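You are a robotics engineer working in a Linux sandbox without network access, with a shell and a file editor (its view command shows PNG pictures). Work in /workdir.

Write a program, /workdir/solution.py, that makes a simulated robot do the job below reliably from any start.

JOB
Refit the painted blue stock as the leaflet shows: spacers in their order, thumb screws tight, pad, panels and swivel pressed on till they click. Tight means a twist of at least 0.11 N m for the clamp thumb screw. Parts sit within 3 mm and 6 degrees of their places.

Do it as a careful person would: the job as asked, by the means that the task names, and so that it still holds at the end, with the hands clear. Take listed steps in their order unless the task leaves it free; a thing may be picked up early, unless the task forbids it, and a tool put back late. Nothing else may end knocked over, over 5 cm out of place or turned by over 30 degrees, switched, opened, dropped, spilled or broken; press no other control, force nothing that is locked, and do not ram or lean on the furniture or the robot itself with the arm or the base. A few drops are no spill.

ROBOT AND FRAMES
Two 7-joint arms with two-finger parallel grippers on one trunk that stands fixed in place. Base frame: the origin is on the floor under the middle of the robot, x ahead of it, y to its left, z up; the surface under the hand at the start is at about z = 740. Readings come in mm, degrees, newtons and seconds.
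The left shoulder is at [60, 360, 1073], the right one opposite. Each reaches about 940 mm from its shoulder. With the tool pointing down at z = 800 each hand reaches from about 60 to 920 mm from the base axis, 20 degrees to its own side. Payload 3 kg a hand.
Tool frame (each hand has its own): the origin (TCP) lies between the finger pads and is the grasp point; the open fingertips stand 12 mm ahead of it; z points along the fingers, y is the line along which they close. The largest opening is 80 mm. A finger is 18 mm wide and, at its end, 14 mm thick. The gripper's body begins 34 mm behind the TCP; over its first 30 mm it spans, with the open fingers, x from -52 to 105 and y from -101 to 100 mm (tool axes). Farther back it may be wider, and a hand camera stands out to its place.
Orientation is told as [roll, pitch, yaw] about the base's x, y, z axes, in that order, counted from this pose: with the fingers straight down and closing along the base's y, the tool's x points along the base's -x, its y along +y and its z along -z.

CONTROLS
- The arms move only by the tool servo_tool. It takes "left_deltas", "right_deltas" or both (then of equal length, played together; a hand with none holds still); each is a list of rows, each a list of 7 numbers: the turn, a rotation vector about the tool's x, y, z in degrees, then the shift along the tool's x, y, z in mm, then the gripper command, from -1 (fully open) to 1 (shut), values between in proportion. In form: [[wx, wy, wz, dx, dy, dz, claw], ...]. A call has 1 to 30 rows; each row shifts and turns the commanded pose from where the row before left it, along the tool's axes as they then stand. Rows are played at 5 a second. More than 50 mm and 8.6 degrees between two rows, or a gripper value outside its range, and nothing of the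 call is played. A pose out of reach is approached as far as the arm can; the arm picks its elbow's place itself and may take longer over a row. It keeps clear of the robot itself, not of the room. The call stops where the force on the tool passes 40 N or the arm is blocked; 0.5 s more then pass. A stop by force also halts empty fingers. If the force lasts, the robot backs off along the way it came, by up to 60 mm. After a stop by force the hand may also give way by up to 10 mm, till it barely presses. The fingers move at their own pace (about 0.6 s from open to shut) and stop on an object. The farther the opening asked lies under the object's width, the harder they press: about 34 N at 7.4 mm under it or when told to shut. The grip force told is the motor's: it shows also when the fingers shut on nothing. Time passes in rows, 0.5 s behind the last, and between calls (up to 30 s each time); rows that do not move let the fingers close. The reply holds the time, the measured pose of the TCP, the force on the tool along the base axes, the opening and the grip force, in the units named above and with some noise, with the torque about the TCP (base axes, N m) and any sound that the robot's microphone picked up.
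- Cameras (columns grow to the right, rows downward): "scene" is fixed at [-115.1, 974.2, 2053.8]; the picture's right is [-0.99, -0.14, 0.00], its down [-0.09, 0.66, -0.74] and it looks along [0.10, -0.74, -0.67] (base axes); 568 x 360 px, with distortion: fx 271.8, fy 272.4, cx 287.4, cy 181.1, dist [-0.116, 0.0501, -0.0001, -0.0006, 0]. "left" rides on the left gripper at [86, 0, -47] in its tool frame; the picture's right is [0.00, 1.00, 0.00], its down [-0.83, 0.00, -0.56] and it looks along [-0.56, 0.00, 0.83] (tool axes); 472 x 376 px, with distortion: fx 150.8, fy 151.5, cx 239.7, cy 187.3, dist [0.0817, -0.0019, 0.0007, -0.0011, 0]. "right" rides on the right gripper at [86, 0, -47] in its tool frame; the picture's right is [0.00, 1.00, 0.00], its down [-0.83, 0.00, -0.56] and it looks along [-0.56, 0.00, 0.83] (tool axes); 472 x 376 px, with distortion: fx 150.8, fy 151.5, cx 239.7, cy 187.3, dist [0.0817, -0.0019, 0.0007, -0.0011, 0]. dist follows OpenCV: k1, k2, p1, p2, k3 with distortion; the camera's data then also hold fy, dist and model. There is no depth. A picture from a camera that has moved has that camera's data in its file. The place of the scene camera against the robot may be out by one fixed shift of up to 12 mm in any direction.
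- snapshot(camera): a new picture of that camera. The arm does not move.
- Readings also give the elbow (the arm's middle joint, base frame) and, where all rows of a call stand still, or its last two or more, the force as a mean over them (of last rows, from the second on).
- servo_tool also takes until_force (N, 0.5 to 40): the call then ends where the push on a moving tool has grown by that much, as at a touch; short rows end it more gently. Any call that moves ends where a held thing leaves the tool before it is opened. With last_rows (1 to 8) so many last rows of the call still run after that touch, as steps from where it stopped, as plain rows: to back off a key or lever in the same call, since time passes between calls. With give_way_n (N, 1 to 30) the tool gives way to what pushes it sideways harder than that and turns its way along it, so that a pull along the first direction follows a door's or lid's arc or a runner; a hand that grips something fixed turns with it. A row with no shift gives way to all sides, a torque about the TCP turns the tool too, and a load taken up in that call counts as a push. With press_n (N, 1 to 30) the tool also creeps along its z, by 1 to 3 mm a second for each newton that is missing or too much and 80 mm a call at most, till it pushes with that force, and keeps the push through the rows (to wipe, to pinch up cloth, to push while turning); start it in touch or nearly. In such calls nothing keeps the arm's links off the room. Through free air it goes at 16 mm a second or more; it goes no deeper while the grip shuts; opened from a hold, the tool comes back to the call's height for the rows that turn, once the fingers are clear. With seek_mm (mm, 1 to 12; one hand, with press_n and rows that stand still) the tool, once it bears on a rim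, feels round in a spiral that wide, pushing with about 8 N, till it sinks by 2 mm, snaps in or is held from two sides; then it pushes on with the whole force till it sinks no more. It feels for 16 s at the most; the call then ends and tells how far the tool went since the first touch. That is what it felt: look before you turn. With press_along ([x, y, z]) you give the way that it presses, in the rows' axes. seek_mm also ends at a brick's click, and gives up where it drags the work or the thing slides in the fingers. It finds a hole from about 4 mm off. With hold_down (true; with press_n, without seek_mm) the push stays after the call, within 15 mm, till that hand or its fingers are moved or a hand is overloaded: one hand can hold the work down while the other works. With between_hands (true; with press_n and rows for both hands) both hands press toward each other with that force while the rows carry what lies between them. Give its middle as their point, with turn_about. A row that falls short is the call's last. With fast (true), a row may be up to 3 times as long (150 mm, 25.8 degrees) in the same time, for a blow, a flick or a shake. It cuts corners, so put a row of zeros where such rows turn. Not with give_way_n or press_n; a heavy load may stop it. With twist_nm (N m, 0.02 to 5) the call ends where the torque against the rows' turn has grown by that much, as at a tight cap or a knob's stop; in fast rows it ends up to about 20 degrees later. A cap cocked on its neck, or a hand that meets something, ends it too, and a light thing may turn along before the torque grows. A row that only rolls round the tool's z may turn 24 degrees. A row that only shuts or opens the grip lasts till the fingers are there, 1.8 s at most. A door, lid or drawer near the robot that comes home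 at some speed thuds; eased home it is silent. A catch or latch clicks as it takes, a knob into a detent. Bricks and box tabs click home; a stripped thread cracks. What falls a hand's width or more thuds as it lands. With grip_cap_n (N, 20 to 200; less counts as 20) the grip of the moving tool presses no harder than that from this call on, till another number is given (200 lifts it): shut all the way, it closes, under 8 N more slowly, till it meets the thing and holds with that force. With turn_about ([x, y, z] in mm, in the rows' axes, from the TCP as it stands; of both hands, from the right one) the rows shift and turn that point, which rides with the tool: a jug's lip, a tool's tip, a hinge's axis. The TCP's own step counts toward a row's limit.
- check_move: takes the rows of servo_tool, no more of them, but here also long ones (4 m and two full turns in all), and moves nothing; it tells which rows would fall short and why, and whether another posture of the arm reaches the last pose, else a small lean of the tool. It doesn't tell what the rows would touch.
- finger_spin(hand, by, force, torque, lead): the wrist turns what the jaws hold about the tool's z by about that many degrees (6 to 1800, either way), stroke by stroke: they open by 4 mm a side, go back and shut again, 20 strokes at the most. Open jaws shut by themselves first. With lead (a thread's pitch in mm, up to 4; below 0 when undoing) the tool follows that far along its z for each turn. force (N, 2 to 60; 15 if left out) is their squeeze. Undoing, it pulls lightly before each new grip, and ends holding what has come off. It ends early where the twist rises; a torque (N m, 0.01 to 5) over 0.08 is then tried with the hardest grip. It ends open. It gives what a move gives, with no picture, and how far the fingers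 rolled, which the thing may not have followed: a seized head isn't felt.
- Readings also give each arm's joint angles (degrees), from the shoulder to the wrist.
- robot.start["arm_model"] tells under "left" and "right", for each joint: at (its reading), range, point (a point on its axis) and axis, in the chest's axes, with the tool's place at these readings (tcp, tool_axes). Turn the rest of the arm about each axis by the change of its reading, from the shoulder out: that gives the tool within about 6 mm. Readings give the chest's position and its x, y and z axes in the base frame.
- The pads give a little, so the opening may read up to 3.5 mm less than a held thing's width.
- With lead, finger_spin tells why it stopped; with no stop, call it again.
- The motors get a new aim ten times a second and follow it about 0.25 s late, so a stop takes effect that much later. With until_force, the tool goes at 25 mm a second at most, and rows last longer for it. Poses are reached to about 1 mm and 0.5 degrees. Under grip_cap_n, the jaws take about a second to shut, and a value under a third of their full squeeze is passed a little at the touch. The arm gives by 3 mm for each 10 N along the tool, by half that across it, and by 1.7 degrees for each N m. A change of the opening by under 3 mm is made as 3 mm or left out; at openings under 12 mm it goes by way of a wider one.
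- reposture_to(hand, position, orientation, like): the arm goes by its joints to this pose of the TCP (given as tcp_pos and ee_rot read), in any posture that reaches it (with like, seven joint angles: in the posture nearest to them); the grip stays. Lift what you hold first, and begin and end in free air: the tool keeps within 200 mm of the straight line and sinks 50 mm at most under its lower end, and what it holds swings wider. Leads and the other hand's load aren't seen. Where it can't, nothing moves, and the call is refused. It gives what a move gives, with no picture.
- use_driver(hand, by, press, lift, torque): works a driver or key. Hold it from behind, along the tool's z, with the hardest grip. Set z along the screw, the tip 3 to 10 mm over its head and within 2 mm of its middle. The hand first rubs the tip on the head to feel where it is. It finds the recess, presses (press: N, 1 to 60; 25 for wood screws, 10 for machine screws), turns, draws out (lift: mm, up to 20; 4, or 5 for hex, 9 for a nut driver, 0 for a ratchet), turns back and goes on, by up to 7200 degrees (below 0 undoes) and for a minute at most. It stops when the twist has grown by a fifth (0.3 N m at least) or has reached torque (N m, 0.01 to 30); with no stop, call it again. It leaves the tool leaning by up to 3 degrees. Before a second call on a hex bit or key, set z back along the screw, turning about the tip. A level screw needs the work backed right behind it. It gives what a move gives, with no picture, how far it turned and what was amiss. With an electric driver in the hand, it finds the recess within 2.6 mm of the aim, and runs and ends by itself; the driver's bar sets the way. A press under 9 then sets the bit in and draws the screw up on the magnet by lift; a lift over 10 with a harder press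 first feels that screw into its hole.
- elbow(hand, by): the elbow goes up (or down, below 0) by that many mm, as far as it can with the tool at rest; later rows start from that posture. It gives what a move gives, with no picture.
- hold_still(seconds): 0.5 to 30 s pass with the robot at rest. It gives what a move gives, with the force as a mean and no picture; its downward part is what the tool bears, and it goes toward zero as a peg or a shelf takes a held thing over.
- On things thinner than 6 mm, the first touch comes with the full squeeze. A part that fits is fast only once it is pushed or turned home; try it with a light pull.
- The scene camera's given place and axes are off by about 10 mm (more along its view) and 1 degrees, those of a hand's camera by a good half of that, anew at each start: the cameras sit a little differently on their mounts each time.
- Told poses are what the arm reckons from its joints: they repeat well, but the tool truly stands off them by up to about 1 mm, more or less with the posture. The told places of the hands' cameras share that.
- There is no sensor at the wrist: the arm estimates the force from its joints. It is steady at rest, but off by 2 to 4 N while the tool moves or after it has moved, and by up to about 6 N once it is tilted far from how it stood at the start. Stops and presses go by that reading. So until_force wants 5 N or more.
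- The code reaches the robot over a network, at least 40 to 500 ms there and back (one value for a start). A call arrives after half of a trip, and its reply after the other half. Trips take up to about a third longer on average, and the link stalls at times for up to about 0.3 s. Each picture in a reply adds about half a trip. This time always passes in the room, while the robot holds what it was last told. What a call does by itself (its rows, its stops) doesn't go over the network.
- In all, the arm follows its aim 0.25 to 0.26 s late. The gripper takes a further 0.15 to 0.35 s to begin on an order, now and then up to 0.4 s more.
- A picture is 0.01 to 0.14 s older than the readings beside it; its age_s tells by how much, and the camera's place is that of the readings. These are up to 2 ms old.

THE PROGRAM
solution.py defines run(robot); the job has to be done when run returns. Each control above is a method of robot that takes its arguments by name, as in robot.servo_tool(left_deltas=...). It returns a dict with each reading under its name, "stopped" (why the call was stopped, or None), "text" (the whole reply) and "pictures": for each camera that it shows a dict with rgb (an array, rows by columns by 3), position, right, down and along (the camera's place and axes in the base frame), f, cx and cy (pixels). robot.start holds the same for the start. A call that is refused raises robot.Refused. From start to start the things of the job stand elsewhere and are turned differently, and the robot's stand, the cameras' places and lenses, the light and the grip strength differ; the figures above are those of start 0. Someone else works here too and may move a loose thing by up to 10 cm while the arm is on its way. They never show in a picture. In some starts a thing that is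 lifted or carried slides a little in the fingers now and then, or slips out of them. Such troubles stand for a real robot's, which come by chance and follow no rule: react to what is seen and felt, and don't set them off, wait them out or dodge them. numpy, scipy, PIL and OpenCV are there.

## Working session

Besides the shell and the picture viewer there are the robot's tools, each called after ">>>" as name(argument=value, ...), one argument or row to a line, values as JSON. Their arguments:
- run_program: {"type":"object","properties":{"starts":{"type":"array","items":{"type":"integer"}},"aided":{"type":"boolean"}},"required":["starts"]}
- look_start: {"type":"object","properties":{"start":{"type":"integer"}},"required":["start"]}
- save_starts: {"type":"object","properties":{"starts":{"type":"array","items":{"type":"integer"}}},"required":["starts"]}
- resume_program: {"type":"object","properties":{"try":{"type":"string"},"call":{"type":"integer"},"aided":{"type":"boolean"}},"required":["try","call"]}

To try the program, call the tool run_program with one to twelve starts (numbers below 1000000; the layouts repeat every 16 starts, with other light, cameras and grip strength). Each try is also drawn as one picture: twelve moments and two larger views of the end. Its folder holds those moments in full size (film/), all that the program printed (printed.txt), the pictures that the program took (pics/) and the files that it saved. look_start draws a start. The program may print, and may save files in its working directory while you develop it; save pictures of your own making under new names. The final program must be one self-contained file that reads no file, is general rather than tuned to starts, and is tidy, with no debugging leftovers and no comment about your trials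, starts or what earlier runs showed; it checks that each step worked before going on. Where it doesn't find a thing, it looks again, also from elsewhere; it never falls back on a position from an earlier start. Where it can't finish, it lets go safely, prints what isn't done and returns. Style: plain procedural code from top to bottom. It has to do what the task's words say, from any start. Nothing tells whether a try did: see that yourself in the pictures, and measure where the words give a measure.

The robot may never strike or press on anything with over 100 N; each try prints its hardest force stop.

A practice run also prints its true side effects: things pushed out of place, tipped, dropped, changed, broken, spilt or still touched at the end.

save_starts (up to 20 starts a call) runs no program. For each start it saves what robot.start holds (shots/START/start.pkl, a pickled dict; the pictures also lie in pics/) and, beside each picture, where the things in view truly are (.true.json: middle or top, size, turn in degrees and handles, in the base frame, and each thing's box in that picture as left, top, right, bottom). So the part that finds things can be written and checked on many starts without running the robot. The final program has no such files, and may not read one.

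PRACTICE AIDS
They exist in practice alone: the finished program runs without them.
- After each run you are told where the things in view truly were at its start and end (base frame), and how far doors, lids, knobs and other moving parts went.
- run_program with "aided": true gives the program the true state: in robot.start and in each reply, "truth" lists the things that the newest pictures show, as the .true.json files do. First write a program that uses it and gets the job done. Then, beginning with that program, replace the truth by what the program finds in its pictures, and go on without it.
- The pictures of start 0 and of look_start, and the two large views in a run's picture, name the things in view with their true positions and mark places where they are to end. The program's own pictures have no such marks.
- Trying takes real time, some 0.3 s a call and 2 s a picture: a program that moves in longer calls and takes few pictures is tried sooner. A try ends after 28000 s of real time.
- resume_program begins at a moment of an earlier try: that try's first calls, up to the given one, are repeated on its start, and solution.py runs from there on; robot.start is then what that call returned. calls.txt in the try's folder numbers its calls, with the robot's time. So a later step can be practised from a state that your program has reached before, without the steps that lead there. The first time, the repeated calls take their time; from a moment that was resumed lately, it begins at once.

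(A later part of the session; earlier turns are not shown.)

```bash
cd /workdir && cat src/i_seat* src/j_run*
```

```text
# ---------------------------------------------------------------- seating parts

RISE = 13.6
FINGER_EDGE = vec(-9, 0, 12.5)
HOPS = sorted((1.5 * vec(a + b / 2, b * 0.866) for a in range(-3, 4) for b in range(-3, 4)), key=np.linalg.norm)[:37]


def on_the_stock(x, y, z):
    return chain(S["stock"], (vec(x, y, z), np.eye(3)))


def hop(hand, mouth, way, depth):
    """Tries the held part at offsets round the tool pose at its holes' mouths, until it slips in."""
    first = S["stock"][1] @ (Y if abs(way @ S["stock"][1][:, 0]) > 0.7 else X)
    for a, b in HOPS:
        start = mouth[0] + a * first + b * np.cross(way, first) - 3.5 * way
        if settle(hand, start, mouth[1], guard=9, step=5):
            break
        feel(hand, (3.5 + depth) * way)
        check_grip(hand)
        if (tool(hand)[0] - mouth[0]) @ way > 3.2:
            return
        move(hand, start, step=3)
    raise Trouble("the %s did not find its holes" % S["held"][hand][0])


def level(hand, pose):
    """Stands the held part on the board under this pose, which sets it level and shows its height in the fingers."""
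    stand = pose[0] - RISE * Z, pose[1]
    touch_down(hand, stand)
    press(hand, -Z, 12)
    now = chain(tool(hand), S["held"][hand][1])
    levelled = turn(heading(now[1][:, 0]) * Z)
    p = tool(hand)[0] + levelled @ now[1].T @ (now[0] - tool(hand)[0])
    S["held"][hand][1] = chain(inverse(tool(hand)), (vec(p[0], p[1], stand[0][2]), levelled))
    S["held"][hand][3] = stand
    move(hand, tool(hand)[0], step=2)


def slide_in(hand, mouth, way, depth, back):
    """Slides the held part level onto its rods or into its holes, as far as the fingers allow, and lets go."""
    level(hand, (mouth[0] - 6 * way, mouth[1]))
    hop(hand, holding_pose(hand, mouth), way, 8)
    feel(hand, depth * way, 7, 2.5)
    shift(hand, -back * way)
    let_go(hand, 5.2, min(0, back - 2.7) * way)


def bring_spacer(hand, name):
    fetch(hand, name)
    slide_in(hand, on_the_stock(ROD_MIDDLE, ROD_TIPS - 4, 0), S["stock"][1][:, 1], 22, 0.5)


def bring_cheek_rest(hand, name):
    fetch(hand, name)
    slide_in(hand, on_the_stock(COMB - 63.3, PARTS[name]["seat"][1], 0), S["stock"][1][:, 0], 35, 4.0)


def bring_pad(hand, name):
    """The rods stand out less than a finger is thick, so both hands carry the pad onto them by its ends."""
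    for _ in range(5):
        mouth = on_the_stock(ROD_MIDDLE, ROD_TIPS - 13, 0)
        x, y, _ = at(inverse(mouth), S["poses"][name][0])
        if abs(x) < 6 and y > -14 and np.linalg.norm(angle_of(mouth[1].T @ S["poses"][name][1])) < 12:
            pinch_on(name, mouth)
            park(other(hand))
        else:
            fetch(hand, name)
            level(hand, (mouth[0] - 8 * mouth[1][:, 1], mouth[1]))
            let_go(hand, 8.0)
        locate(hand, name)
        if on_stock(name, S["poses"][name]):
            return
    raise Trouble("the pad did not find the rods")


def pinch(pad):
    """Presses the shut fingers of both hands against the ends of the pad."""
    square = S["stock"][1]
    across = square[:, 0]
    turns = square @ upright(0, 0, -12), square @ turn(25 * X) @ upright(0, 0, 4)
    ends = at(pad, [(-67.5, -2, -0.5), (67.5, -2, 2.5)]) - [turns[0] @ FINGER_EDGE, turns[1] @ vec(9, 0, 7)]
    lower("right", ends[1] + 4 * across, turns[1], 0)
    lower("left", ends[0] - 4 * across, turns[0], 0)
    for _ in range(5):
        misses = ends - both_places()
        shift_both(*(np.outer((2.9, -2.9), across) + 1.2 * (misses - np.outer(misses @ across, across))), 1.0)


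def creep_both(way, limit, count, together):
    """Steps on with both hands until they feel a touch: either of them, or each for itself."""
    resting = both_forces() @ way
    for _ in range(count):
        free = both_forces() @ way > resting - limit
        if not (free.all() if together else free.any()):
            break
        shift_both(*np.outer(free, 1.5 * way), 1.0)


def pinch_on(name, mouth):
    across, way, _ = mouth[1].T
    stand = mouth[0] - 8 * way - RISE * Z
    pinch(S["poses"][name])
    ends = at(S["poses"][name], [-67.5 * X, 67.5 * X])
    settle_both(both_places() + np.outer((stand - ends) @ way, way), across)
    creep_both(-Z, 2.5, 14, False)
    grips = both_places() - stand
    grips -= across * ((grips @ across).mean() + 0.4)
    for a, b in HOPS[:12]:
        settle_both(grips + mouth[0] - 3 * way + a * across + b * Z, across)
        creep_both(way, 4.0, 10, True)
        depths = (both_places() - grips - mouth[0]) @ way
        if depths.min() > 6:
            break
        grips += way * np.clip(depths.min() - 1, 0, 1.5)
        shift_both(-6 * way, -6 * way)
    else:
        settle_both(grips + stand + RISE * Z, across)
        settle_both(grips + stand, across)
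    S["poses"][name] = (both_places() - grips).mean(0), mouth[1]
    shift_both(-16 * across - 2 * way, 16 * across - 2 * way, 2.0)
    for hand in HANDS:
        take_pose_as_aim(hand)
        shift(hand, 70 * Z - 10 * SIDE[hand] * across, step=15)


def drop_in(hand, name):
    """Puts a screw, a panel or the swivel into its holes in the top of the stock."""
    fetch(hand, name)
    maps, depth = margin_maps(name), 14.0 if PARTS[name]["kind"] == "screw" else 8.0
    for _ in range(2):
        grip_pose, points = inverse(S["held"][hand][1]), hand_points(opening(hand), opening(hand) + 12)
        ways = [pose for _, pose in deliveries(maps, hand, name, grip_pose, points) if reachable(hand, [pose])][:1]
        if not ways:
            raise Trouble("the %s sits too askew in the fingers" % name)
        goal = chain(ways[0], S["held"][hand][1])
        travel(hand, *ways[0])
        shift(hand, 0.0, rest=1)
        look_in_hand(hand)
        if np.linalg.norm(angle_of(holding_pose(hand, goal)[1] @ ways[0][1].T)) < 4:
            break
    p, R = holding_pose(hand, goal)
    hop(hand, (p + depth * Z, R), -Z, 10)
    if name == "swivel":
        click_home(hand, name, -Z, (12, 18, 24, 30))
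        move(hand, tool(hand)[0], step=2)
    let_go(hand)


def click_home(hand, name, way, forces):
    for newtons in forces:
        if S["clicks"]:
            break
        press(hand, way, newtons)
    if S["clicks"]:
        S["fast"].add(name)


def easy_turn(hand, p):
    """An upright tool rotation at this place that leaves the wrist in the middle of its range."""
    return upright(heading(from_shoulder(hand, (p, DOWN))) + SIDE[hand] * np.mean(WRIST_RANGE))


def reach_behind(hand, point, way):
    """Sets the edge of the fingers a little behind a point that is to be pushed along way."""
    R = turn(10 * np.cross(way, Z)) @ upright(heading(way))
    lower(hand, point - 8 * way - R @ FINGER_EDGE, R, 0)


def back_out(hand, way):
    move(hand, tool(hand)[0] - 10 * way, step=4)
    shift(hand, 50 * Z, step=15)


def push_plate(hand, name):
    way = S["stock"][1][:, 1]
    gap = (seat(name)[0] - S["poses"][name][0]) @ way
    reach_behind(hand, seat(name)[0] - (gap + PARTS[name]["thickness"] / 2 + 3) * way, way)
    feel(hand, (gap + 20) * way, 8, 2.5)
    if name in SPACERS:
        return back_out(hand, way)
    lower("left", at(S["stock"], vec(-6, 17.5, 38.5)), upright(), 0)
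    feel("left", -12 * Z)
    press("left", -Z, 25, hold_down=True)
    click_home(hand, name, way, (16, 24, 30))
    back_out(hand, way)
    take_pose_as_aim("left")
    shift("left", 50 * Z, step=15)
    park("left")


def push_cheek_rest(hand, name):
    """Pushes with sloping fingers under its back, which lift it over the stock's supports, and notes where it ends."""
    way, heel = S["stock"][1][:, 0], at(seat(name), vec(-12.3, 0, -11.5))
    short = (seat(name)[0] - S["poses"][name][0]) @ way
    R = turn(30 * np.cross(way, Z)) @ upright(heading(-way))
    lower(hand, heel - (short + 12) * way - R @ vec(9, 0, 3), R, 60)
    for rise in (0, 3, -3, 4):
        shift(hand, rise * Z + min(rise, 0) * way, step=1.0)
        feel(hand, (short + 20) * way, 7, 2.5)
        short = ((heel - tool(hand)[0]) @ R[:, 0] - 9) / (way @ R[:, 0])
        if short < 3:
            break
    S["poses"][name] = seat(name)[0] - short * way, S["stock"][1]
    move(hand, tool(hand)[0] - 6 * way, step=3)
    back_out(hand, way)


def press_on_top(hand, name):
    top = at(seat(name), vec(0, 0, PARTS[name]["points"][:, 2].max() + 12.5))
    lower(hand, top + 11 * Z, easy_turn(hand, top), 0)
    feel(hand, -16 * Z, 6)
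    click_home(hand, name, -Z, (14, 22, 30))
    move(hand, top + 20 * Z, step=5)


def tighten(hand, name):
    p = seat(name)[0] + 8.5 * Z
    R = easy_turn(hand, p)
    lower(hand, p, R, 42)
    for _ in range(7):
        stopped = call("finger_spin", hand=hand, by=720, lead=1.0, force=15, torque=0.2)["stopped"]
        take_pose_as_aim(hand)
        if stopped:
            break
        settle(hand, p, R)
    if stopped and "torque" in stopped:
        S["fast"].add(name)
    shift(hand, 30 * Z, step=10)


# ---------------------------------------------------------------- the job

ORDER = (*SPACERS, "recoil pad", "cheek rest", *SCREWS, "rubber panel", "carbon panel", "swivel")


def bring(hand, name):
    kind = PARTS[name]["kind"]
    if name == "recoil pad":
        bring_pad(hand, name)
    else:
        {"plate": bring_spacer, "cheek": bring_cheek_rest}.get(kind, drop_in)(hand, name)


def drive_home(hand, name):
    kind = PARTS[name]["kind"]
    if name not in S["fast"]:
        {"plate": push_plate, "cheek": push_cheek_rest, "screw": tighten}.get(kind, press_on_top)(hand, name)


def is_home(hand, name):
    """Looks whether a part sits in its seat; those that click or tighten must have done so.

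    The blue cheek rest does not stand out against the blue stock, so it counts where it was felt.
    """
    felt = S["poses"][name]
    views = look_at_seat(hand, name)
    S["poses"][name] = felt if name == "cheek rest" else seat(name)
    if name != "cheek rest" and not measure(name, views):
        raise Trouble("the %s is not in its seat" % name)
    miss = np.abs(at(inverse(seat(name)), S["poses"][name][0])).max()
    return miss < 2.5 if name in (*SPACERS, "cheek rest") else miss < 4 and name in S["fast"]


def refit(name):
    """Tries to bring one part home. Returns whether it is."""
    S["clicks"] = 0
    if S["stale"] or name not in S["poses"]:
        survey()
    if name not in S["poses"]:
        raise Trouble("the %s is nowhere to be seen" % name)
    if not on_stock(name, S["poses"][name]):
        if PARTS[name]["kind"] in ("plate", "cheek"):
            clear_zone(COMB_ZONE if name == "cheek rest" else BUTT_ZONE, name)
        hand = hand_for(name)
        park(other(hand))
        look_at_seat(hand, name)
        bring(hand, name)
    else:
        hand = hand_for(name)
        park(other(hand))
        look_at_seat(hand, name)
    drive_home(hand, name)
    return is_home(hand, name)


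def prepare():
    find_stock()
    for hand in HANDS[::-1]:
        calibrate(hand)
    for name, shape in PARTS.items():
        if "home" in shape:
            S["poses"][name] = bench(vec(*shape["home"]), turn(90 * Z * (name == "swivel")))
    return True


def stand_clear():
    park("right")
    travel("left", bench(vec(10, -30, 1000))[0], upright(), 80)
    return True


def persist(job, *arguments, tries=6):
    """Runs a step until it reports success, clearing up after each mishap. Returns whether it did."""
    for _ in range(tries):
        try:
            if job(*arguments):
                return True
        except (Trouble, S["robot"].Refused) as trouble:
            print("trying again:", trouble)
            withdraw()
            S["stale"] = "slipped" not in str(trouble)
    return False


def run(robot):
    S.update(robot=robot, reply=robot.start, clicks=0, command={}, aim={}, jaws={}, held={}, poses={}, done=set(), fast=set(),
             stale=True, mount={hand: np.zeros(6) for hand in HANDS}, white={hand: vec(136, 125, 110) for hand in HANDS})
    for hand in HANDS:
        S["jaws"][hand] = 80
        take_pose_as_aim(hand)
    if persist(prepare, tries=3):
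        for name in ORDER:
            if not persist(refit, name):
                break
            S["done"].add(name)
        persist(stand_clear, tries=2)
    left = [name for name in ORDER if name not in S["done"]]
    print("not done: " + ", ".join(left) if left else "done")
```

```bash
cd /workdir && cat dev/trace.py && cat mkall.sh opt.sh lg.sh ed.py && ls runs | tail -20
```

```text
import pickle, time, traceback
np.set_printoptions(suppress=True, precision=1, linewidth=220)
DBG = dict(n=0, truth=[], t0=time.time(), calls=0)
LOG = open('log.txt', 'a')
def log(*a):
    print('%4d %5.0f' % (DBG['calls'], S['reply']['time_s']), *a, file=LOG); LOG.flush()
KEY = {'white spacer': 'white butt', 'grey spacer': 'grey butt', 'orange spacer': 'orange butt', 'recoil pad': 'recoil', 'cheek rest': 'cheek', SCREWS[0]: 'screw', SCREWS[1]: 'screw', 'carbon panel': 'carbon', 'rubber panel': 'rubber', 'swivel': 'swivel'}
def true_of(key, near):
    T = [t for t in DBG['truth'] if key in t['name']]
    return min(T, key=lambda t: np.linalg.norm(t['centre'] - near)) if T else None
def versus(name, pose):
    P = PARTS[name]['points']; c = at(pose, (P.min(0) + P.max(0)) / 2); t = true_of(KEY[name], c)
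    s = 'at %s yaw %.1f tilt %.1f' % (on_bench(pose[0]), heading(pose[1][:, 0]), np.degrees(np.arccos(np.clip(pose[1][2, 2], -1, 1))))
    return s + (' | err %s true yaw %s tilt %s' % (c - t['centre'], t['yaw'], t['tilt']) if t else '')
class Counting:
    def __init__(s, r): s.r = r; s.start = r.start; s.Refused = r.Refused
    def __getattr__(s, n):
        def f(**k):
            DBG['calls'] += 1; r = getattr(s.r, n)(**k)
            if r.get('truth') is not None and n == 'snapshot':
                t = r['truth']; DBG['truth'] = t['things'] if isinstance(t, dict) else t
            if SPY and n == 'servo_tool' and SPY[0] <= DBG['calls'] <= SPY[1]:
                q = s.r.snapshot(camera=SPY[2]); t = q['truth']; t = t['things'] if isinstance(t, dict) else t
                log('        spy', on_bench(r[SPY[2] + '_tcp_pos']), r[SPY[2] + '_ee_rot'], r[SPY[2] + '_grip_width'], r[SPY[2] + '_ft_force'], [(x['name'][:6], on_bench(x['centre']), x['yaw'], x['tilt']) for x in t if any(k in x['name'] for k in SPY[3:])])
            if SPY and DBG['calls'] > SPY[1]: raise SystemExit
            if n not in ('snapshot', 'check_move'):
                for l in r['text'].split('\n'):
                    if l.startswith(('heard', 'fingers rolled')): log('     ', l)
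                if r['stopped'] and 'changed by' not in r['stopped']: log('      STOP', r['stopped'][:150])
            elif n == 'check_move' and not r['text'].startswith('every'): log('      unreachable', r['text'][r['text'].find('fall short') + 10:][:110].replace('\n', ' '))
            return r
        return f
def wrapf(fn, after=None, before=None):
    orig = globals()[fn]
    def f(*a, **k):
        if before: before(*a, **k)
        r = orig(*a, **k)
        if after: after(r, *a, **k)
        return r
    globals()[fn] = f
def state(): return {k: v for k, v in S.items() if k != 'robot'}
def snap_after(v, hand):
    DBG['n'] += 1; v['id'] = DBG['n']
def bf(r, name, guesses, views):
    near = np.linalg.norm(eye(views[0])[0] - r[0][0]) < 200 and len(views) <= 3
    if near or r[1] > 0.1: log('   fit' if near else '   far', name, 'score %.2f' % r[1], versus(name, r[0]), 'pics', [v.get('id') for v in views][:1])
    if near: pickle.dump(dict(name=name, guesses=guesses, views=[slim(v) for v in views], S=state(), result=r, truth=DBG['truth']), open('fit%03d.pkl' % views[0]['id'], 'wb'))
def slim(v): return dict(v, maps={}, rgb=np.round(v['rgb']).astype(np.uint8))
def stock_after(r, *a):
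    t = true_of('butt stock', S['stock'][0])
    log('   stock', on_bench(S['stock'][0]), 'yaw %.1f' % heading(S['stock'][1][:, 0]), ('err %s yaw %s' % (S['stock'][0] - t['centre'], t['yaw'] + 90)) if t else '')
def inhand_before(hand): DBG['h0'] = S['held'][hand][1]
def inhand_after(r, hand):
    name, held = S['held'][hand][:2]
    if PARTS[name]['kind'] == 'plate': return
    log('   inhand', name, 'shift', held[0] - DBG['h0'][0], 'turn', angle_of(held[1] @ DBG['h0'][1].T), 'w', opening(hand), versus(name, chain(tool(hand), held)), 'pic', DBG['n'])
    pickle.dump(dict(name=name, views=[slim(DBG['view'])], before=DBG['h0'], S=state(), result=held, truth=DBG['truth']), open('hand%03d.pkl' % DBG['n'], 'wb'))
def gdesc(g, pose): 
    R = chain(pose, g['pose'])[1]
    return 'cost %.1f lean %s yaw %.0f at %s cant %s' % (g['cost'], lean_and_yaw(R)[0][:2], lean_and_yaw(R)[1], g['pose'][0], g['cant'])
wrapf('snap', lambda v, h: (snap_after(v, h), DBG.update(view=v)))
wrapf('best_fit', bf)
wrapf('refit_stock', stock_after)
wrapf('calibrate', lambda r, h: (log('calibrated', h, S['mount'][h], S['white'][h]), stock_after(r)))
wrapf('look_in_hand', inhand_after, inhand_before)
wrapf('spot_leaflet', lambda r, v: (log('   leaflet', on_bench(r[0][0]), '%.1f score %.2f' % (heading(r[0][1][:, 0]), r[1])), pickle.dump(dict(views=[slim(x) for x in v], S=state()), open('survey%03d.pkl' % DBG['n'], 'wb'))))
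wrapf('pick', lambda r, h, n, g: log('   picked w', opening(h)), lambda h, n, g: log('  pick', h, n, gdesc(g, S['poses'][n])))
wrapf('carry', None, lambda h, n, g, p: log('  carry', n, 'to', on_bench(p[0]), 'yaw %.0f' % heading(p[1][:, 1])))
wrapf('nudge', None, lambda h, n, s, by, a: log('  nudge', n, 'from', on_bench(s[0]), lean_and_yaw(s[1]), 'by', by))
wrapf('feel', lambda r, h, by, *a, **k: log('     feel', h, by, 'went %.1f' % r, 'at', on_bench(tool(h)[0]), 'F', force(h), 'stop' if S['reply']['stopped'] else ''))
wrapf('press', lambda r, h, w, n, **k: log('     press', h, n, 'at', on_bench(tool(h)[0]), 'F', force(h)))
wrapf('creep_both', lambda r, l, rr, *a: log('     creep', l, 'L', on_bench(tool('left')[0]), force('left'), 'R', on_bench(tool('right')[0]), force('right')))
wrapf('pinch', lambda r, p: log('     pinched L', on_bench(tool('left')[0]), force('left'), 'R', on_bench(tool('right')[0]), force('right')))
wrapf('forget_missing', lambda r, v, n: r and log('   MISSING', [x for x in n if x not in S['poses']]))
def checkpoint(name):
    DBG['tries'] = DBG.get('tries', []) + [name]
    if DBG['tries'].count(name) > MAXTRY: raise SystemExit
    log('PART', name, 'real %.0f' % (time.time() - DBG['t0']))
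    pickle.dump(state(), open('state%04d.pkl' % DBG['calls'], 'wb'))
wrapf('refit', lambda r, n: log('  home' if r else '  NOT HOME', n), checkpoint)
wrapf('withdraw', None, lambda: log('TROUBLE', traceback.format_exc().strip().split('\n')[-1], [f.name for f in traceback.extract_tb(__import__('sys').exc_info()[2])][1:]))
wrapf('survey', None, lambda: log('  survey'))
_run = run
RESUME = None
SPY = EXP = None
MAXTRY = 4
def spy(hand, *keys):
    q = S['robot'].snapshot(camera=hand); r = S['reply']
    log('        spy', [(x['name'][:6], on_bench(x['centre']).tolist().__repr__() and np.round(on_bench(x['centre']), 1).tolist(), x['yaw'], x['tilt']) for x in DBG['truth'] if any(k in x['name'] for k in keys)])
#OPT
def run(robot):
    global prepare, ORDER, RESUME
    if isinstance(RESUME, list):
        RESUME = ['/workdir/runs/%s.pkl' % r for r in RESUME]
        RESUME = min(RESUME, key=lambda f: abs((lambda d: d.get('S', d))(pickle.load(open(f, 'rb')))['reply']['time_s'] - robot.start['time_s']))
    if RESUME:
        st = pickle.load(open(RESUME, 'rb')); DBG['calls'] = int(RESUME[-8:-4]) if 'state' in RESUME else 0
        if 'S' in st:
            st['S']['poses'][st['name']] = st['result'][0]; st = st['S']
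        if EXP:
            S.update(st, robot=Counting(robot)); return EXP()
        def prepare():
            S.update(st); S.setdefault('stale', False); return True
        ORDER = [n for n in ORDER if n not in st['done']]
        if 'left_tcp_pos' not in robot.start: robot.start.update(st['reply'])
    _run(Counting(robot))
    log('END real %.0f' % (time.time() - DBG['t0']))
    S['robot'].snapshot(camera='left'); st = true_of('butt stock', S['stock'][0])
    if st:
        for n in ORDER:
            P = PARTS[n]['points']; R = turn((st['yaw'] + 90) * Z); want = np.array(st['centre']) + R @ (vec(*PARTS[n]['seat']) + (P.min(0) + P.max(0)) / 2)
            t = true_of(KEY[n], want)
            if t: log('FINAL', n, t['centre'] - want, 'yaw', t['yaw'] - st['yaw'], 'tilt', t['tilt'])
#!/bin/sh
cd /workdir; cat src/[a-j]_*.py "$@" > solution.py; python3 -m pyflakes solution.py 2>/dev/null | head; python3 -c "import ast;ast.parse(open('solution.py').read())"
#!/bin/sh
# usage: opt.sh 'python lines'  -> builds traced solution with options
cd /workdir; ./mkall.sh dev/trace.py; python3 - "$1" <<'P'
import sys
s=open('/workdir/solution.py').read().replace('#OPT', sys.argv[1]); open('/workdir/solution.py','w').write(s)
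P
#!/bin/sh
d=$(ls -d /workdir/runs/*start$1/ | tail -1); cut -c1-${2:-200} ${d}log.txt
import sys
def sub(f, a, b, n=1):
    f = f if '/' in f else [x for x in __import__('glob').glob('/workdir/src/%s_*.py' % f)][0]
    s = open(f).read()
    assert s.count(a) >= 1, ('missing', f, a)
    assert n == 0 or s.count(a) == n, ('count', s.count(a), f, a)
    open(f, 'w').write(s.replace(a, b))
def fn(f, name, text):
    import re
    f = [x for x in __import__('glob').glob('/workdir/src/%s_*.py' % f)][0]
    s = open(f).read()
    m = re.search(r'^def %s\(.*?(?=^\S|\Z)' % name, s, re.S | re.M)
    m2 = re.search(r'^def %s\(.*?\n(?=\n\n\S|\Z)' % name, s, re.S | re.M)
    assert m2, name
    end = m2.end()
    if not text: end = min(len(s), end + 2)
    open(f, 'w').write(s[:m2.start()] + (text.strip('\n') + '\n' if text else '') + s[end:])
042_start3
042_start5
043_start0
044_start0
045_start1
045_start2
045_start3
045_start4
045_start5
045_start6
046_start1
047_start3
048_start0
048_start1
048_start10
048_start2
048_start3
048_start7
048_start8
048_start9
```

```bash
cd /workdir && cat dg.py; python3 dg.py 048; cat dev/plan1.py dev/base.py dev/lay.py
```

```text
import sys, glob, re
run = sys.argv[1]
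for d in sorted(glob.glob('/workdir/runs/%s_start*' % run), key=lambda d: int(d.split('start')[-1])):
    L = open(d + '/log.txt').read().split('\n'); out = []; part = None; feels = 0; fin = []
    for l in L:
        b = l[11:]
        if b.startswith('PART') or b.startswith('END'):
            if part: out.append('%s[%s]' % (part, info))
            part = b.split()[1][:4] + '@' + l.split()[0]; info = ''
        elif part is None: continue
        elif 'feel' in b and ('13.5' in b[:40] or '11.5' in b[:40]) or 'creep [ 0.  1' in b or re.search(r'creep \[ ?-?0\. +1\.', b): info += 'h'
        elif b.strip().startswith('carry'): info += 'C'
        elif 'MISSING' in b: info += 'M'
        elif 'thud' in b: info += 'T'
        elif 'crack' in b: info += 'CRACK'
        elif 'STOP' in b and 'twist' not in b: info += 'S'
        elif 'NOT HOME' in b: info += ' NOTHOME'
        elif 'TROUBLE' in b: info += ' !' + b.split(': ', 1)[-1][:110].replace("'f', ", '').replace("'", '')
        if b.startswith('FINAL'):
            m = re.match(r'FINAL (.*?) \[(.*?)\] yaw (\S+) tilt (\S+)', b); e = [float(x) for x in m.group(2).split()]
            fin.append('%s %.1f/%d' % (m.group(1)[:3], max(map(abs, e)), (float(m.group(3)) + 45) % 90 - 45 if 'screw' not in b else 0))
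    print(d.split('/')[-1], [l for l in L if 'END' in l][:1], ' '.join(out)); print('     ', ', '.join(fin))
048_start0 ['1195  1759 END real 954'] whit@59[h NOTHOME] whit@159[ NOTHOME] whit@189[ NOTHOME] whit@223[] grey@253[h] oran@324[h] reco@392[h] chee@537[hhhhhhhhhhhh] firs@671[Ch] seco@776[Ch] rubb@877[ !the fingers met something beside the rubber panel [refit, bring, drop_in, fetch, pick]] rubb@907[ !the fingers met something beside the rubber panel [refit, bring, drop_in, fetch, pick]] rubb@967[h] carb@1059[h] swiv@1125[hhhh]
      whi 2.8/0, gre 1.7/0, ora 2.5/0, rec 2.2/0, che 2.4/0, fir 0.7/0, sec 1.3/0, rub 0.3/0, car 1.5/0, swi 1.8/-1
048_start1 ['1049  1504 END real 886'] whit@54[Ch] grey@185[h] oran@254[S !the orange spacer did not find its holes [refit, bring, bring_spacer, slide_in, hop]] oran@300[h] reco@402[h] chee@536[Ch] firs@644[h] seco@723[Chhh] rubb@844[h] carb@907[hhS] swiv@979[hh]
      whi 1.0/0, gre 1.0/0, ora 1.0/0, rec 0.8/0, che 0.8/0, fir 0.7/0, sec 0.3/0, rub 0.7/1, car 0.5/0, swi 1.2/-1
048_start2 [' 990  1636 END real 899'] whit@59[h] grey@157[h] oran@226[h] reco@292[h] chee@435[Ch] firs@551[M !a part has been moved [refit, look_at_seat]] firs@567[h] seco@677[Chhh] rubb@800[h] carb@858[h] swiv@925[hh]
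      whi 1.2/0, gre 1.3/0, ora 1.0/0, rec 1.8/0, che 0.4/1, fir 0.3/0, sec 0.7/0, rub 0.7/0, car 0.5/0, swi 1.2/0
048_start3 [] whit@58[h] grey@155[h] oran@223[h] reco@289[h] chee@430[Chhhh] firs@555[h] seco@627[Ch] rubb@731[M !the rubber panel has been moved [refit, bring, drop_in, fetch, pick]] rubb@760[hh] carb@864[ !the carbon panel cannot be gripped for its seat [refit, bring, drop_in, fetch]] carb@892[ !the carbon panel cannot be gripped for its seat [refit, bring, drop_in, fetch]] carb@950[ !the carbon panel cannot be gripped for its seat [refit, bring, drop_in, fetch]]
      
048_start7 [' 929  1529 END real 872'] whit@58[h] grey@155[h] oran@224[h] reco@289[h] chee@432[Ch] firs@541[h] seco@617[Ch] rubb@722[hhh] carb@798[hS] swiv@870[h]
      whi 1.0/0, gre 1.0/0, ora 1.0/0, rec 0.5/0, che 0.8/-1, fir 0.3/0, sec 0.3/0, rub 0.3/0, car 0.5/0, swi 1.2/-1
048_start8 [] whit@54[CTh] grey@177[h NOTHOME] grey@240[ !the grey spacer cannot be gripped for its seat [refit, bring, bring_spacer, fetch]] grey@266[M NOTHOME]
      
048_start9 [] whit@60[ChM !a part has been moved [refit, is_home, look_at_seat]] whit@193[MM !a part has been moved [refit, look_at_seat]] whit@238[M !a part has been moved [refit, look_at_seat]]
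      
048_start10 [] whit@58[ !the left hand met something on its way down [refit, clear_zone, set_aside, rearrange, nudge] whit@106[Mh] grey@243[ !the right hand met something on its way down [refit, clear_zone, set_aside, rearrange, nudg] grey@273[ !the right hand met something on its way down [refit, clear_zone, set_aside, rearrange, nudg] grey@322[ !the right hand met something on its way down [refit, clear_zone, set_aside, rearrange, nudg]
      
exec(open('/workdir/dev/base.py').read())
reachable = lambda h, p: True
def gdesc(g, pose): 
    R = chain(pose, g['pose'])[1]
    return 'cost %.1f lean %s yaw %.0f at %s jaws %d' % (g['cost'], lean_and_yaw(R)[0][:2], lean_and_yaw(R)[1], g['pose'][0], g['jaws'])
for f in sys.argv[1:]:
    d = load('/workdir/runs/%s.pkl' % f); name = d['name']; S['poses'][name] = pose = d['result'][0]
    if 'screw' in name: across = unit(np.cross(pose[1][:, 2], Z)); S['poses'][name] = pose = pose[0], np.c_[np.cross(across, pose[1][:, 2]), across, pose[1][:, 2]]
    print(f, on_bench(pose[0]), pose[1][:, 2], hand_for(name), S['bench'][0], len(grasps(name)))
    for hand in [hand_for(name)]:
        t = time.time(); g = direct_grasp(hand, name); t1 = time.time(); r = relocation(hand, name, 0); t2 = time.time(); q = pushing_stroke(hand, name); print("   push", q and (on_bench(q[0][0]), lean_and_yaw(q[0][1]), q[1]), "%.1f s" % (time.time() - t2))
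        print('  ', hand, 'direct', g and gdesc(g, pose), '| reloc', r and (gdesc(r[0], pose), on_bench(r[1][0]), r[1][1][:, 2]), '%.1f %.1f s' % (t1 - t, time.time() - t1))
import pickle, glob, sys, time
from PIL import Image, ImageDraw
for f in sorted(glob.glob('/workdir/src/[a-j]_*.py')):
    exec(compile(open(f).read(), f, 'exec'))
np.set_printoptions(suppress=True, precision=2, linewidth=200)
RUNS = {int(d.split('start')[-1]): d for d in sorted(glob.glob('/workdir/runs/03[34]_start*'))}
def lv(f):
    p = pickle.load(open(f, 'rb'))
    return view_of(p, p['hand'], tool=p['tool'], jaws=p['w'], truth=p['truth'], raw=p['rgb'], name=f.split('/')[-1][:-4])
def lvs(s, pat): return [lv(f) for f in sorted(glob.glob(RUNS[s] + '/' + pat + '.pkl'))]
def tr(v, name):
    t = v['truth'] or []
    if isinstance(t, dict): t = t['things']
    return [x for x in t if name in x['name']]
def fresh():
    S['mount'] = {c: np.zeros(6) for c in ('left', 'right', 'scene')}; S['white'] = {c: vec(136, 125, 110) for c in ('left', 'right', 'scene')}
fresh()
def overlay(v, things, scale=3, crop=None, mask=None, g=0.7):
    im = Image.fromarray((255 * (v['raw'] / 255.) ** g).astype(np.uint8)); im = im.resize((im.width * scale, im.height * scale), Image.BICUBIC)
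    d = ImageDraw.Draw(im); m = covered(v) if mask is None else mask; alluv = []
    for shape, pose in things:
        p, uv, n = contour(v, shape, pose, m)
        alluv += list(uv)
        for (u, w) in (uv + 0.5) * scale - 0.5: d.rectangle([u - .5, w - .5, u + .5, w + .5], fill=(255, 255, 0))
    if crop:
        c = ((np.min(alluv, 0) + np.max(alluv, 0)) / 2 if alluv else vec(236, 188)) * scale
        im = im.crop((int(c[0] - crop[0] / 2), int(c[1] - crop[1] / 2), int(c[0] + crop[0] / 2), int(c[1] + crop[1] / 2)))
    return im
def sheet(ims, cols, out='/workdir/v/a.png', labels=None):
    w, h = max(i.width for i in ims), max(i.height for i in ims)
    W = Image.new('RGB', (w * cols, h * ((len(ims) + cols - 1) // cols)))
    for i, im in enumerate(ims):
        W.paste(im, (i % cols * w, i // cols * h))
        if labels: ImageDraw.Draw(W).text((i % cols * w + 3, i // cols * h + 3), str(labels[i]), fill=(0, 255, 0))
    W.save(out)
def flat(vs, o, u, w, a0, a1, b0, b1, res=0.25, grid=10, g=0.6, mode='median'):
    o, u, w = map(np.array, (o, u, w))
    a, b = np.meshgrid(np.arange(a0, a1, res), np.arange(b0, b1, res)); P = o + a[..., None] * u + b[..., None] * w
    ims = []
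    for v in vs:
        uv = project(v, P).astype(np.float32)
        im = cv2.remap(v['raw'], uv, None, cv2.INTER_CUBIC).astype(float); im[sample(covered(v), uv, 1) > 0] = np.nan; ims.append(im)
    return ims
def gridim(im, a0, a1, b0, b1, res, grid=10, g=0.6):
    im = Image.fromarray((255 * (np.nan_to_num(im).clip(0, 255) / 255.) ** g).astype(np.uint8)); d = ImageDraw.Draw(im)
    A = range(-(-a0 // grid) * grid, a1 + 1, grid)
    for b in range(-(-b0 // grid) * grid, b1 + 1, grid):
        d.text((0, (b - b0) / res - 5), str(b), fill=(255, 255, 0))
        for a in A:
            x, y = (a - a0) / res, (b - b0) / res; d.line([x - 1, y, x + 1, y], fill=(255, 0, 0)); d.line([x, y - 1, x, y + 1], fill=(255, 0, 0))
    for a in A: d.text(((a - a0) / res - 8, 0), str(a), fill=(255, 255, 0))
    return im

CAL = pickle.load(open('/workdir/dev/cal2.pkl', 'rb'))[1]
def setup(s):
    fresh()
    for h in HANDS: S['mount'][h] = CAL[s, h][0]
    S['stock'] = CAL[s, 'left'][1]
    S['bench'] = (S['stock'][0] * vec(1, 1, 0), turn(heading(S['stock'][1][:, 0]) * Z))
    for h in HANDS: S['white'][h] = board_colour(lvs(s, 'over_%s*' % h))
    S['poses'] = {n: bench(p['home'], turn(90 * Z) if n == 'swivel' else np.eye(3)) for n, p in PARTS.items() if 'home' in p}

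def rundir(s): return sorted(glob.glob('/workdir/runs/*_start%s' % s))[-1]
def load(f):
    d = pickle.load(open(f, 'rb')); S.update(d['S'])
    for v in d['views']: v['raw'] = v['rgb']; v['rgb'] = v['rgb'].astype(np.float32)
    return d
def fingers_on(im, v, scale):
    m = cv2.resize(covered(v), None, fx=scale, fy=scale, interpolation=cv2.INTER_NEAREST); e = m - cv2.erode(m, np.ones((3, 3), np.uint8))
    a = np.array(im); a[e > 0] = (255, 0, 0); return Image.fromarray(a)
import json,numpy as np
def things(s):
    th={}
    for c in ('left','right','scene'):
        d=json.load(open(f'shots/{s}/pics/000_{c}.true.json'))
        for t in d['things']: th[(t['name'],tuple(t['centre']))]=t
    return list(th.values())
if __name__=='__main__':
  for s in range(16):
    T=things(s); B=np.array([t for t in T if t['name']=='beige work board'][0]['centre'])*[1,1,0]
    f=lambda n:' '.join('(%d,%d,%d y%d t%d)'%(*(np.array(t['centre'])-B),t['yaw'],t['tilt']) for t in T if n in t['name'])
    print(s,B[:2],'leaf',f('leaflet'),'cheek',f('cheek'),'scr',f('screw'),'car',f('carbon'),'rub',f('rubber'))
```

```bash
cd /workdir && sed -n 1,75p runs/048_start0/log.txt | cut -c1-190
```

```text
  29    32 calibrated right [-4.9 -5.7 -9.5 -0.3  0.6  0.2] [129.1 116.6  96.5]
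  29    32    stock [  0.   0. 785.] yaw 0.0 err [0.2 1.2 0. ] yaw 0.0
  59    68 calibrated left [-4.4  0.2  0.   0.2 -0.4  0.2] [124.4 113.2  94.7]
  59    68    stock [  0.    0.  784.5] yaw 0.0 err [-0.9  1.6 -0.5] yaw 0.0
  59    68 PART white spacer real 27
  59    68   survey
  89   100    leaflet [186. -20.   0.] 3.0 score 0.62
  89   100    far cheek rest score 0.79 at [-150.8 -469.9  769.8] yaw -114.4 tilt 2.0 | err [ 1.2  0.4 -0.3] true yaw 156.0 tilt 0 pics [15]
  89   100    far carbon panel score 0.63 at [ 69.1 277.1 762.3] yaw 77.6 tilt 6.2 | err [-0.8  0.6 -1.1] true yaw 167.0 tilt 6 pics [15]
  89   100    far carbon panel score 0.12 at [-118.8  246.1  765.1] yaw -73.6 tilt 3.0 | err [-188.8  -30.4    1.7] true yaw 167.0 tilt 6 pics [15]
  89   100    far carbon panel score 0.32 at [ 55.1 280.2 763.7] yaw 77.6 tilt 5.9 | err [-14.8   3.7   0.3] true yaw 167.0 tilt 6 pics [15]
  89   100    far rubber panel score 0.74 at [-91.7 254.1 759.2] yaw 17.1 tilt 22.5 | err [-0.5  0.8 -1.8] true yaw 107.0 tilt 25 pics [15]
  89   100    far first thumb screw score 0.55 at [-153.7   47.4  765.7] yaw 15.8 tilt 90.8 | err [-0.6  0.9  0.9] true yaw -60.0 tilt 90 pics [15]
  89   100    far first thumb screw score 0.50 at [-115.8  349.5  762.7] yaw 37.2 tilt 92.5 | err [-1.3  0.8 -1.8] true yaw 56.0 tilt 90 pics [15]
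  89   100    far second thumb screw score 0.50 at [-115.8  349.5  762.7] yaw 37.2 tilt 92.5 | err [-1.3  0.8 -1.8] true yaw 56.0 tilt 90 pics [15]
 101   121    stock [  1.3  -0.4 785.1] yaw -0.0 err [0.4 1.1 0.1] yaw 0.0
 113   132    fit white spacer score 0.27 at [  10.8 -407.3  771.5] yaw 0.0 tilt 0.1 | err [0.9 0.3 0.5] true yaw 0.0 tilt 90 pics [25]
 114   132   pick right white spacer cost 10.0 lean [0.1 0.1] yaw 0 at [ 0.  0. 20.] cant 0
 122   142    picked w 7.2
 129   155      feel right [ -0.  -0. -21.] went 14.1 at [   3.3 -215.5  791.9] F [-1.   3.  -0.2] stop
 130   156      press right 12 at [   3.6 -215.2  791.6] F [-1.5  1.6 10.9]
 135   163      feel right [ 0.  11.5  0. ] went 12.5 at [   2.7 -200.5  804.9] F [-1.4  0.   0.4] 
 136   166      feel right [ 0. 22.  0.] went 16.4 at [   3.3 -184.1  804.9] F [ 1.4 -0.5 -0.4] stop
 144   181      feel right [ 0.  32.1  0.1] went 24.8 at [   3.9 -185.3  795.6] F [ 1.1  2.2 -0.1] stop
 159   195    stock [  1.3   1.1 785.4] yaw -0.1 err [0.4 0.6 0.4] yaw 0.0
 159   195    fit white spacer score 0.55 at [   2.9 -170.1  787.7] yaw 0.1 tilt 2.3 | err [1.  0.5 3.7] true yaw 0.0 tilt 90 pics [29]
 159   195   NOT HOME white spacer
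 159   195 PART white spacer real 114
 171   203    stock [  1.4   1.2 785.4] yaw -0.0 err [0.5 0.8 0.4] yaw 0.0
 175   211      feel right [ 0.  19.7  0. ] went 10.9 at [   3.7 -185.1  795.1] F [-0.4 -1.6  1.6] stop
 189   222    stock [  1.2   1.1 785.2] yaw -0.0 err [0.3 0.6 0.2] yaw 0.0
 189   222    fit white spacer score 0.60 at [   2.8 -170.1  787.5] yaw 0.2 tilt 2.5 | err [0.9 0.4 3.5] true yaw 0.0 tilt 90 pics [35]
 189   222   NOT HOME white spacer
 189   222 PART white spacer real 128
 201   231    stock [  1.2   1.2 785.3] yaw -0.0 err [0.3 0.8 0.3] yaw 0.0
 209   242      feel right [ 0.  19.7  0.1] went 10.9 at [   4.  -185.2  795.1] F [-0.6 -0.1 -0.3] stop
 223   254    stock [  1.2   1.2 785.5] yaw -0.0 err [0.3 0.8 0.5] yaw 0.0
 223   254    fit white spacer score 0.58 at [   2.8 -169.9  787.7] yaw 0.3 tilt 2.4 | err [0.9 0.6 3.7] true yaw 0.0 tilt 90 pics [41]
 223   254   NOT HOME white spacer
 223   254 PART white spacer real 141
 235   264    stock [  1.4   1.1 785.1] yaw -0.0 err [0.5 0.6 0.1] yaw 0.0
 239   271      feel right [ 0.  19.7  0.1] went 11.2 at [   3.8 -185.   793.9] F [-0.5  2.3  1. ] stop
 253   285    stock [  1.3   1.2 785.4] yaw -0.0 err [0.4 0.7 0.4] yaw 0.0
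 253   285    fit white spacer score 0.57 at [   3.  -170.   787.1] yaw 0.2 tilt 1.8 | err [1.2 0.6 3.1] true yaw 0.0 tilt 90 pics [47]
 253   285   home white spacer
 253   285 PART grey spacer real 156
 265   293    stock [  1.1   1.2 785.3] yaw -0.0 err [0.2 0.7 0.3] yaw 0.0
 277   305    fit grey spacer score 0.38 at [  10.9 -302.1  772.2] yaw -0.0 tilt 0.7 | err [1.  0.4 1.2] true yaw 0.0 tilt 90 pics [53]
 278   305   pick right grey spacer cost 10.0 lean [-0.6 -0.3] yaw -0 at [ 0.  0. 20.] cant 0
 284   313    picked w 7.2
 289   322      feel right [ -0.  -0. -21.] went 14.0 at [   3.2 -214.1  792.4] F [-1.9  1.1 -0.2] stop
 290   323      press right 12 at [   3.4 -213.4  792.2] F [-5.   0.3 12.7]
 297   332      feel right [ 0.  11.5  0. ] went 12.3 at [   2.5 -199.1  805.8] F [-0.7  0.1  0.3] 
 298   334      feel right [ 0. 22.  0.] went 7.0 at [   2.8 -192.1  806.3] F [-0.1 -0.2  1.5] stop
 310   352      feel right [ 0.  33.7  0.1] went 25.0 at [   3.5 -193.1  795.6] F [-0.1  0.2  0.2] stop
 324   364    stock [  1.1   1.3 785.2] yaw -0.0 err [0.2 0.8 0.2] yaw 0.0
 324   364    fit grey spacer score 0.61 at [   2.2 -178.   785.5] yaw 0.2 tilt 0.1 | err [0.3 0.6 1.5] true yaw 0.0 tilt 90 pics [57]
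 324   364   home grey spacer
 324   364 PART orange spacer real 199
 336   374    stock [  1.4   1.3 785.2] yaw -0.0 err [0.5 0.9 0.2] yaw 0.0
 348   384    fit orange spacer score 0.62 at [  10.9 -354.8  771.9] yaw 0.0 tilt 0.3 | err [1.1 0.7 0.9] true yaw 0.0 tilt 90 pics [63]
 349   384   pick right orange spacer cost 10.0 lean [-0.2  0.2] yaw 0 at [ 0.  0. 20.] cant 0
 356   394    picked w 7.2
 361   403      feel right [ -0.  -0. -21.] went 14.4 at [   2.9 -213.7  791.8] F [-0.9 -1.3  1.5] stop
 362   405      press right 12 at [   3.9 -213.6  791.9] F [-3.5 -3.  12.2]
 369   413      feel right [ 0.  11.5  0. ] went 11.1 at [   3.9 -200.2  805.7] F [-0.5  0.2 -3.5] 
 370   415      feel right [ 0. 22.  0.] went 0.1 at [   4.2 -200.1  805.6] F [-1.   0.5 -1.7] stop
 378   430      feel right [ 0.  33.8  0.1] went 25.0 at [   3.9 -201.1  795.9] F [-1.7 -0.8  0. ] stop
 392   441    stock [  1.3   1.3 785.6] yaw -0.0 err [0.4 0.8 0.6] yaw 0.0
 392   441    fit orange spacer score 0.88 at [   2.7 -186.   785.6] yaw 0.1 tilt 0.4 | err [0.8 0.5 1.6] true yaw 0.0 tilt 90 pics [67]
 392   441   home orange spacer
 392   441 PART recoil pad real 245
 404   450    stock [  1.3   1.4 785.1] yaw -0.0 err [0.4 0.9 0.1] yaw 0.0
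 416   461    fit recoil pad score 0.65 at [  11.4 -460.7  770.9] yaw 0.0 tilt 0.1 | err [ 1.5  0.8 -0.1] true yaw 0.0 tilt 90 pics [73]
 417   461   pick right recoil pad cost 10.0 lean [0.  0.1] yaw 0 at [ 0.  0. 20.] cant 0
```

```bash
cd /workdir && awk '$1>=537 && $1<=671' runs/048_start0/log.txt | cut -c1-190; awk '$1>=877 && $1<=1000' runs/048_start0/log.txt | cut -c1-200
```

```text
 537   630    stock [  1.7   1.2 785.6] yaw 0.1 err [0.8 0.8 0.6] yaw 0.0
 537   630    fit recoil pad score 0.77 at [   3.8 -203.5  786. ] yaw 0.2 tilt 0.1 | err [0.9 1.1 1. ] true yaw 0.0 tilt 90 pics [83]
 537   630   home recoil pad
 537   630 PART cheek rest real 369
 549   644    stock [  1.9   0.8 785.1] yaw 0.3 err [1.  0.4 0.1] yaw 0.0
 561   656    fit cheek rest score 0.51 at [-150.2 -469.3  770.6] yaw -114.3 tilt 1.6 | err [ 0.9 -0.   0.3] true yaw 156.0 tilt 0 pics [89]
 562   656   pick right cheek rest cost 8.0 lean [-1.5  0.5] yaw -24 at [  0.8 -15.    4. ] cant 0
 571   670    picked w 30.7
 575   676    inhand cheek rest shift [-0.5 -0.5  2.1] turn [-0.2  1.6  0.2] w 30.7 at [-112.7  -73.4  833.7] yaw 0.1 tilt 1.6 | err [-0.2  2.1 -2.4] true yaw -90.0 tilt 0 pic 93
 581   686      feel right [ -0.  -0. -21.] went 16.0 at [-112.1  -89.3  776.2] F [-0.2  1.6  2. ] stop
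 582   688      press right 12 at [-112.   -89.   774.8] F [-2.6  1.8  7.3]
 586   693      feel right [11.5  0.1 -0. ] went 2.9 at [-107.   -89.4  787.9] F [-1.8  2.9 -1.6] stop
 593   700      feel right [11.5  0.1 -0. ] went 2.3 at [-107.6  -89.9  789.8] F [-3.1  2.2 -0.8] stop
 597   704      feel right [11.5  0.1 -0. ] went 2.4 at [-107.5  -90.5  787. ] F [-3.8  2.7 -0.3] stop
 601   709      feel right [11.5  0.1 -0. ] went 3.3 at [-106.6  -88.5  789.3] F [-1.1  0.5 -2.6] stop
 604   712      feel right [11.5  0.1 -0. ] went 3.4 at [-106.5  -88.5  787.4] F [-2.1  0.9  2.4] stop
 611   720      feel right [11.5  0.1 -0. ] went 2.5 at [-107.4  -91.   788.1] F [-2.2  2.  -1.1] stop
 614   723      feel right [11.5  0.1 -0. ] went 3.4 at [-106.5  -88.3  787.7] F [ 0.   2.4 -0.8] stop
 617   727      feel right [11.5  0.1 -0. ] went 2.1 at [-107.8  -89.3  790.9] F [-3.   1.6 -1.1] stop
 620   730      feel right [11.5  0.1 -0. ] went 2.3 at [-107.6  -90.1  785.4] F [-1.5  0.8  0.1] stop
 625   736      feel right [11.5  0.1 -0. ] went 2.4 at [-107.5  -91.2  789.3] F [-2.7  0.6 -2.4] stop
 632   743      feel right [11.5  0.1 -0. ] went 2.4 at [-107.5  -91.6  786.2] F [-0.7  0.6 -1.5] stop
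 635   747      feel right [11.5  0.1 -0. ] went 10.9 at [-99.  -87.3 789.5] F [-2.2 -1.1 -2.5] 
 636   750      feel right [35.   0.2 -0.1] went 18.2 at [-80.8 -87.1 789.1] F [-2.7  1.1 -3.4] stop
 649   769      feel right [46.   0.2 -0.1] went 13.2 at [-105.9  -74.   771.1] F [-2.7 -0.5 -1.8] stop
 651   773      feel right [45.2  0.2 -0.1] went 11.0 at [-94.9 -73.3 774.8] F [-3.7  1.5 -2. ] stop
 653   776      feel right [32.   0.1 -0.1] went 5.2 at [-92.7 -73.  771.7] F [-3.2  2.  -2.1] stop
 655   780      feel right [31.6  0.1 -0.1] went 9.2 at [-83.5 -73.5 775.7] F [-3.2  1.9 -2.3] stop
 671   799    stock [  2.5   0.7 785.3] yaw 0.1 err [0.6 0.3 0.3] yaw 0.0
 671   799   home cheek rest
 671   799 PART first thumb screw real 464
 877  1408    stock [ -0.5   0.7 785.1] yaw -1.2 err [-0.4  1.3  0.1] yaw -1.0
 877  1408    fit second thumb screw score 0.42 at [ -28.5 -111.9  820.3] yaw 7.6 tilt 9.3 | err [-2.2  2.4 -0. ] true yaw 173.0 tilt 0 pics [126]
 877  1408   home second thumb screw
 877  1408 PART rubber panel real 787
 889  1418    stock [ -0.1   0.9 784. ] yaw -1.1 err [ 0.   1.5 -1. ] yaw -1.0
 901  1427    fit rubber panel score 0.62 at [-91.2 253.5 759.6] yaw 13.2 tilt 24.4 | err [-0.9  0.2 -0.5] true yaw 104.0 tilt 25 pics [132]
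 902  1427   pick left rubber panel cost 17.6 lean [ 2.  -0.4] yaw -77 at [ 0.   2.3 17.5] cant 0
 905  1435 TROUBLE <run_path>.Trouble: the fingers met something beside the rubber panel ['f', 'refit', 'bring', 'drop_in', 'fetch', 'f', 'pick']
 907  1439 PART rubber panel real 804
 907  1439   survey
 936  1467    leaflet [186. -20.   0.] 3.0 score 0.62
 949  1480    stock [ -0.1   0.9 784. ] yaw -1.1 err [-0.   1.4 -1. ] yaw -1.0
 961  1489    fit rubber panel score 0.60 at [-91.4 253.4 759.5] yaw 13.1 tilt 24.5 | err [-1.1  0.1 -0.5] true yaw 104.0 tilt 25 pics [146]
 962  1489   pick left rubber panel cost 17.6 lean [ 2.2 -0.6] yaw -77 at [ 0.   2.3 17.5] cant 0
 965  1497 TROUBLE <run_path>.Trouble: the fingers met something beside the rubber panel ['f', 'refit', 'bring', 'drop_in', 'fetch', 'f', 'pick']
 967  1500 PART rubber panel real 834
 967  1500   survey
 996  1528    leaflet [186. -20.   0.] 3.0 score 0.62
```

```bash
cd /workdir && awk '$1>=996 && $1<=1060' runs/048_start0/log.txt | cut -c1-200; cat dev/t2.py; sed -n '900,908p' runs/048_start0/calls.txt | cut -c1-260; ls runs/048_start0/pics | sed -n '130,140p'
```

```text
 996  1528    leaflet [186. -20.   0.] 3.0 score 0.62
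1009  1541    stock [ -0.    0.9 783.8] yaw -1.1 err [ 0.1  1.5 -1.2] yaw -1.0
1021  1552    fit rubber panel score 0.61 at [-91.3 253.5 760.1] yaw 13.2 tilt 24.2 | err [-1.1  0.2 -0. ] true yaw 104.0 tilt 25 pics [160]
1022  1552   pick left rubber panel cost 15.5 lean [-5.4 -2.4] yaw -77 at [ 0.  -6.  15.5] cant 0
1029  1565    picked w 54.9
1035  1571    inhand rubber panel shift [-0.4 -0.  -0.8] turn [1.3 1.2 0.1] w 57.2 at [ 26.1  99.  824.5] yaw -1.8 tilt 1.8 | err [0.2 0.5 0.6] true yaw 88.0 tilt 2 pic 164
1038  1576      feel left [ -0.   -0.  -13.5] went 9.4 at [ 25.6  92.1 819.9] F [-0.8 -1.9  0.8] stop
1044  1586      feel left [ -0.  -0. -16.] went 9.5 at [ 26.7  98.3 829.4] F [ 0.8 -0.3  1. ] stop
1045  1588      press left 14 at [ 26.9  98.2 829.1] F [-1.2  0.  13. ]
1046  1588       heard: snap
1046  1589      press left 22 at [ 26.7  98.4 828. ] F [-6.6  1.  22.5]
1059  1601    stock [ -0.1   0.9 783.8] yaw -1.1 err [ 0.   1.5 -1.2] yaw -1.0
1059  1601    fit rubber panel score 0.68 at [ 25.6  99.  803.3] yaw -1.0 tilt 2.2 | err [-0.3  1.4 -0.6] true yaw 89.0 tilt 0 pics [165]
1059  1601   home rubber panel
1059  1601 PART carbon panel real 884
exec(open('/workdir/dev/base.py').read())
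ims=[]
for f in sys.argv[1:]:
    d=load('/workdir/runs/%s.pkl'%f)
    for v in d['views']:
        ims.append(overlay(v,[(PARTS[d['name']],d['result'][0])],scale=1))
sheet(ims,3)
900 1426.9 s servo_tool
901 1427.1 s snapshot
902 1430.1 s check_move
903 1432.8 s servo_tool
904 1433.0 s snapshot
905 1435.4 s servo_tool
906 1437.7 s servo_tool
907 1439.4 s servo_tool
908 1439.6 s check_move
119_right.png
1203_left.json
1203_left.png
1207_left.json
1207_left.png
1211_left.json
1211_left.png
1215_left.json
1215_left.png
1227_left.json
1227_left.png
```

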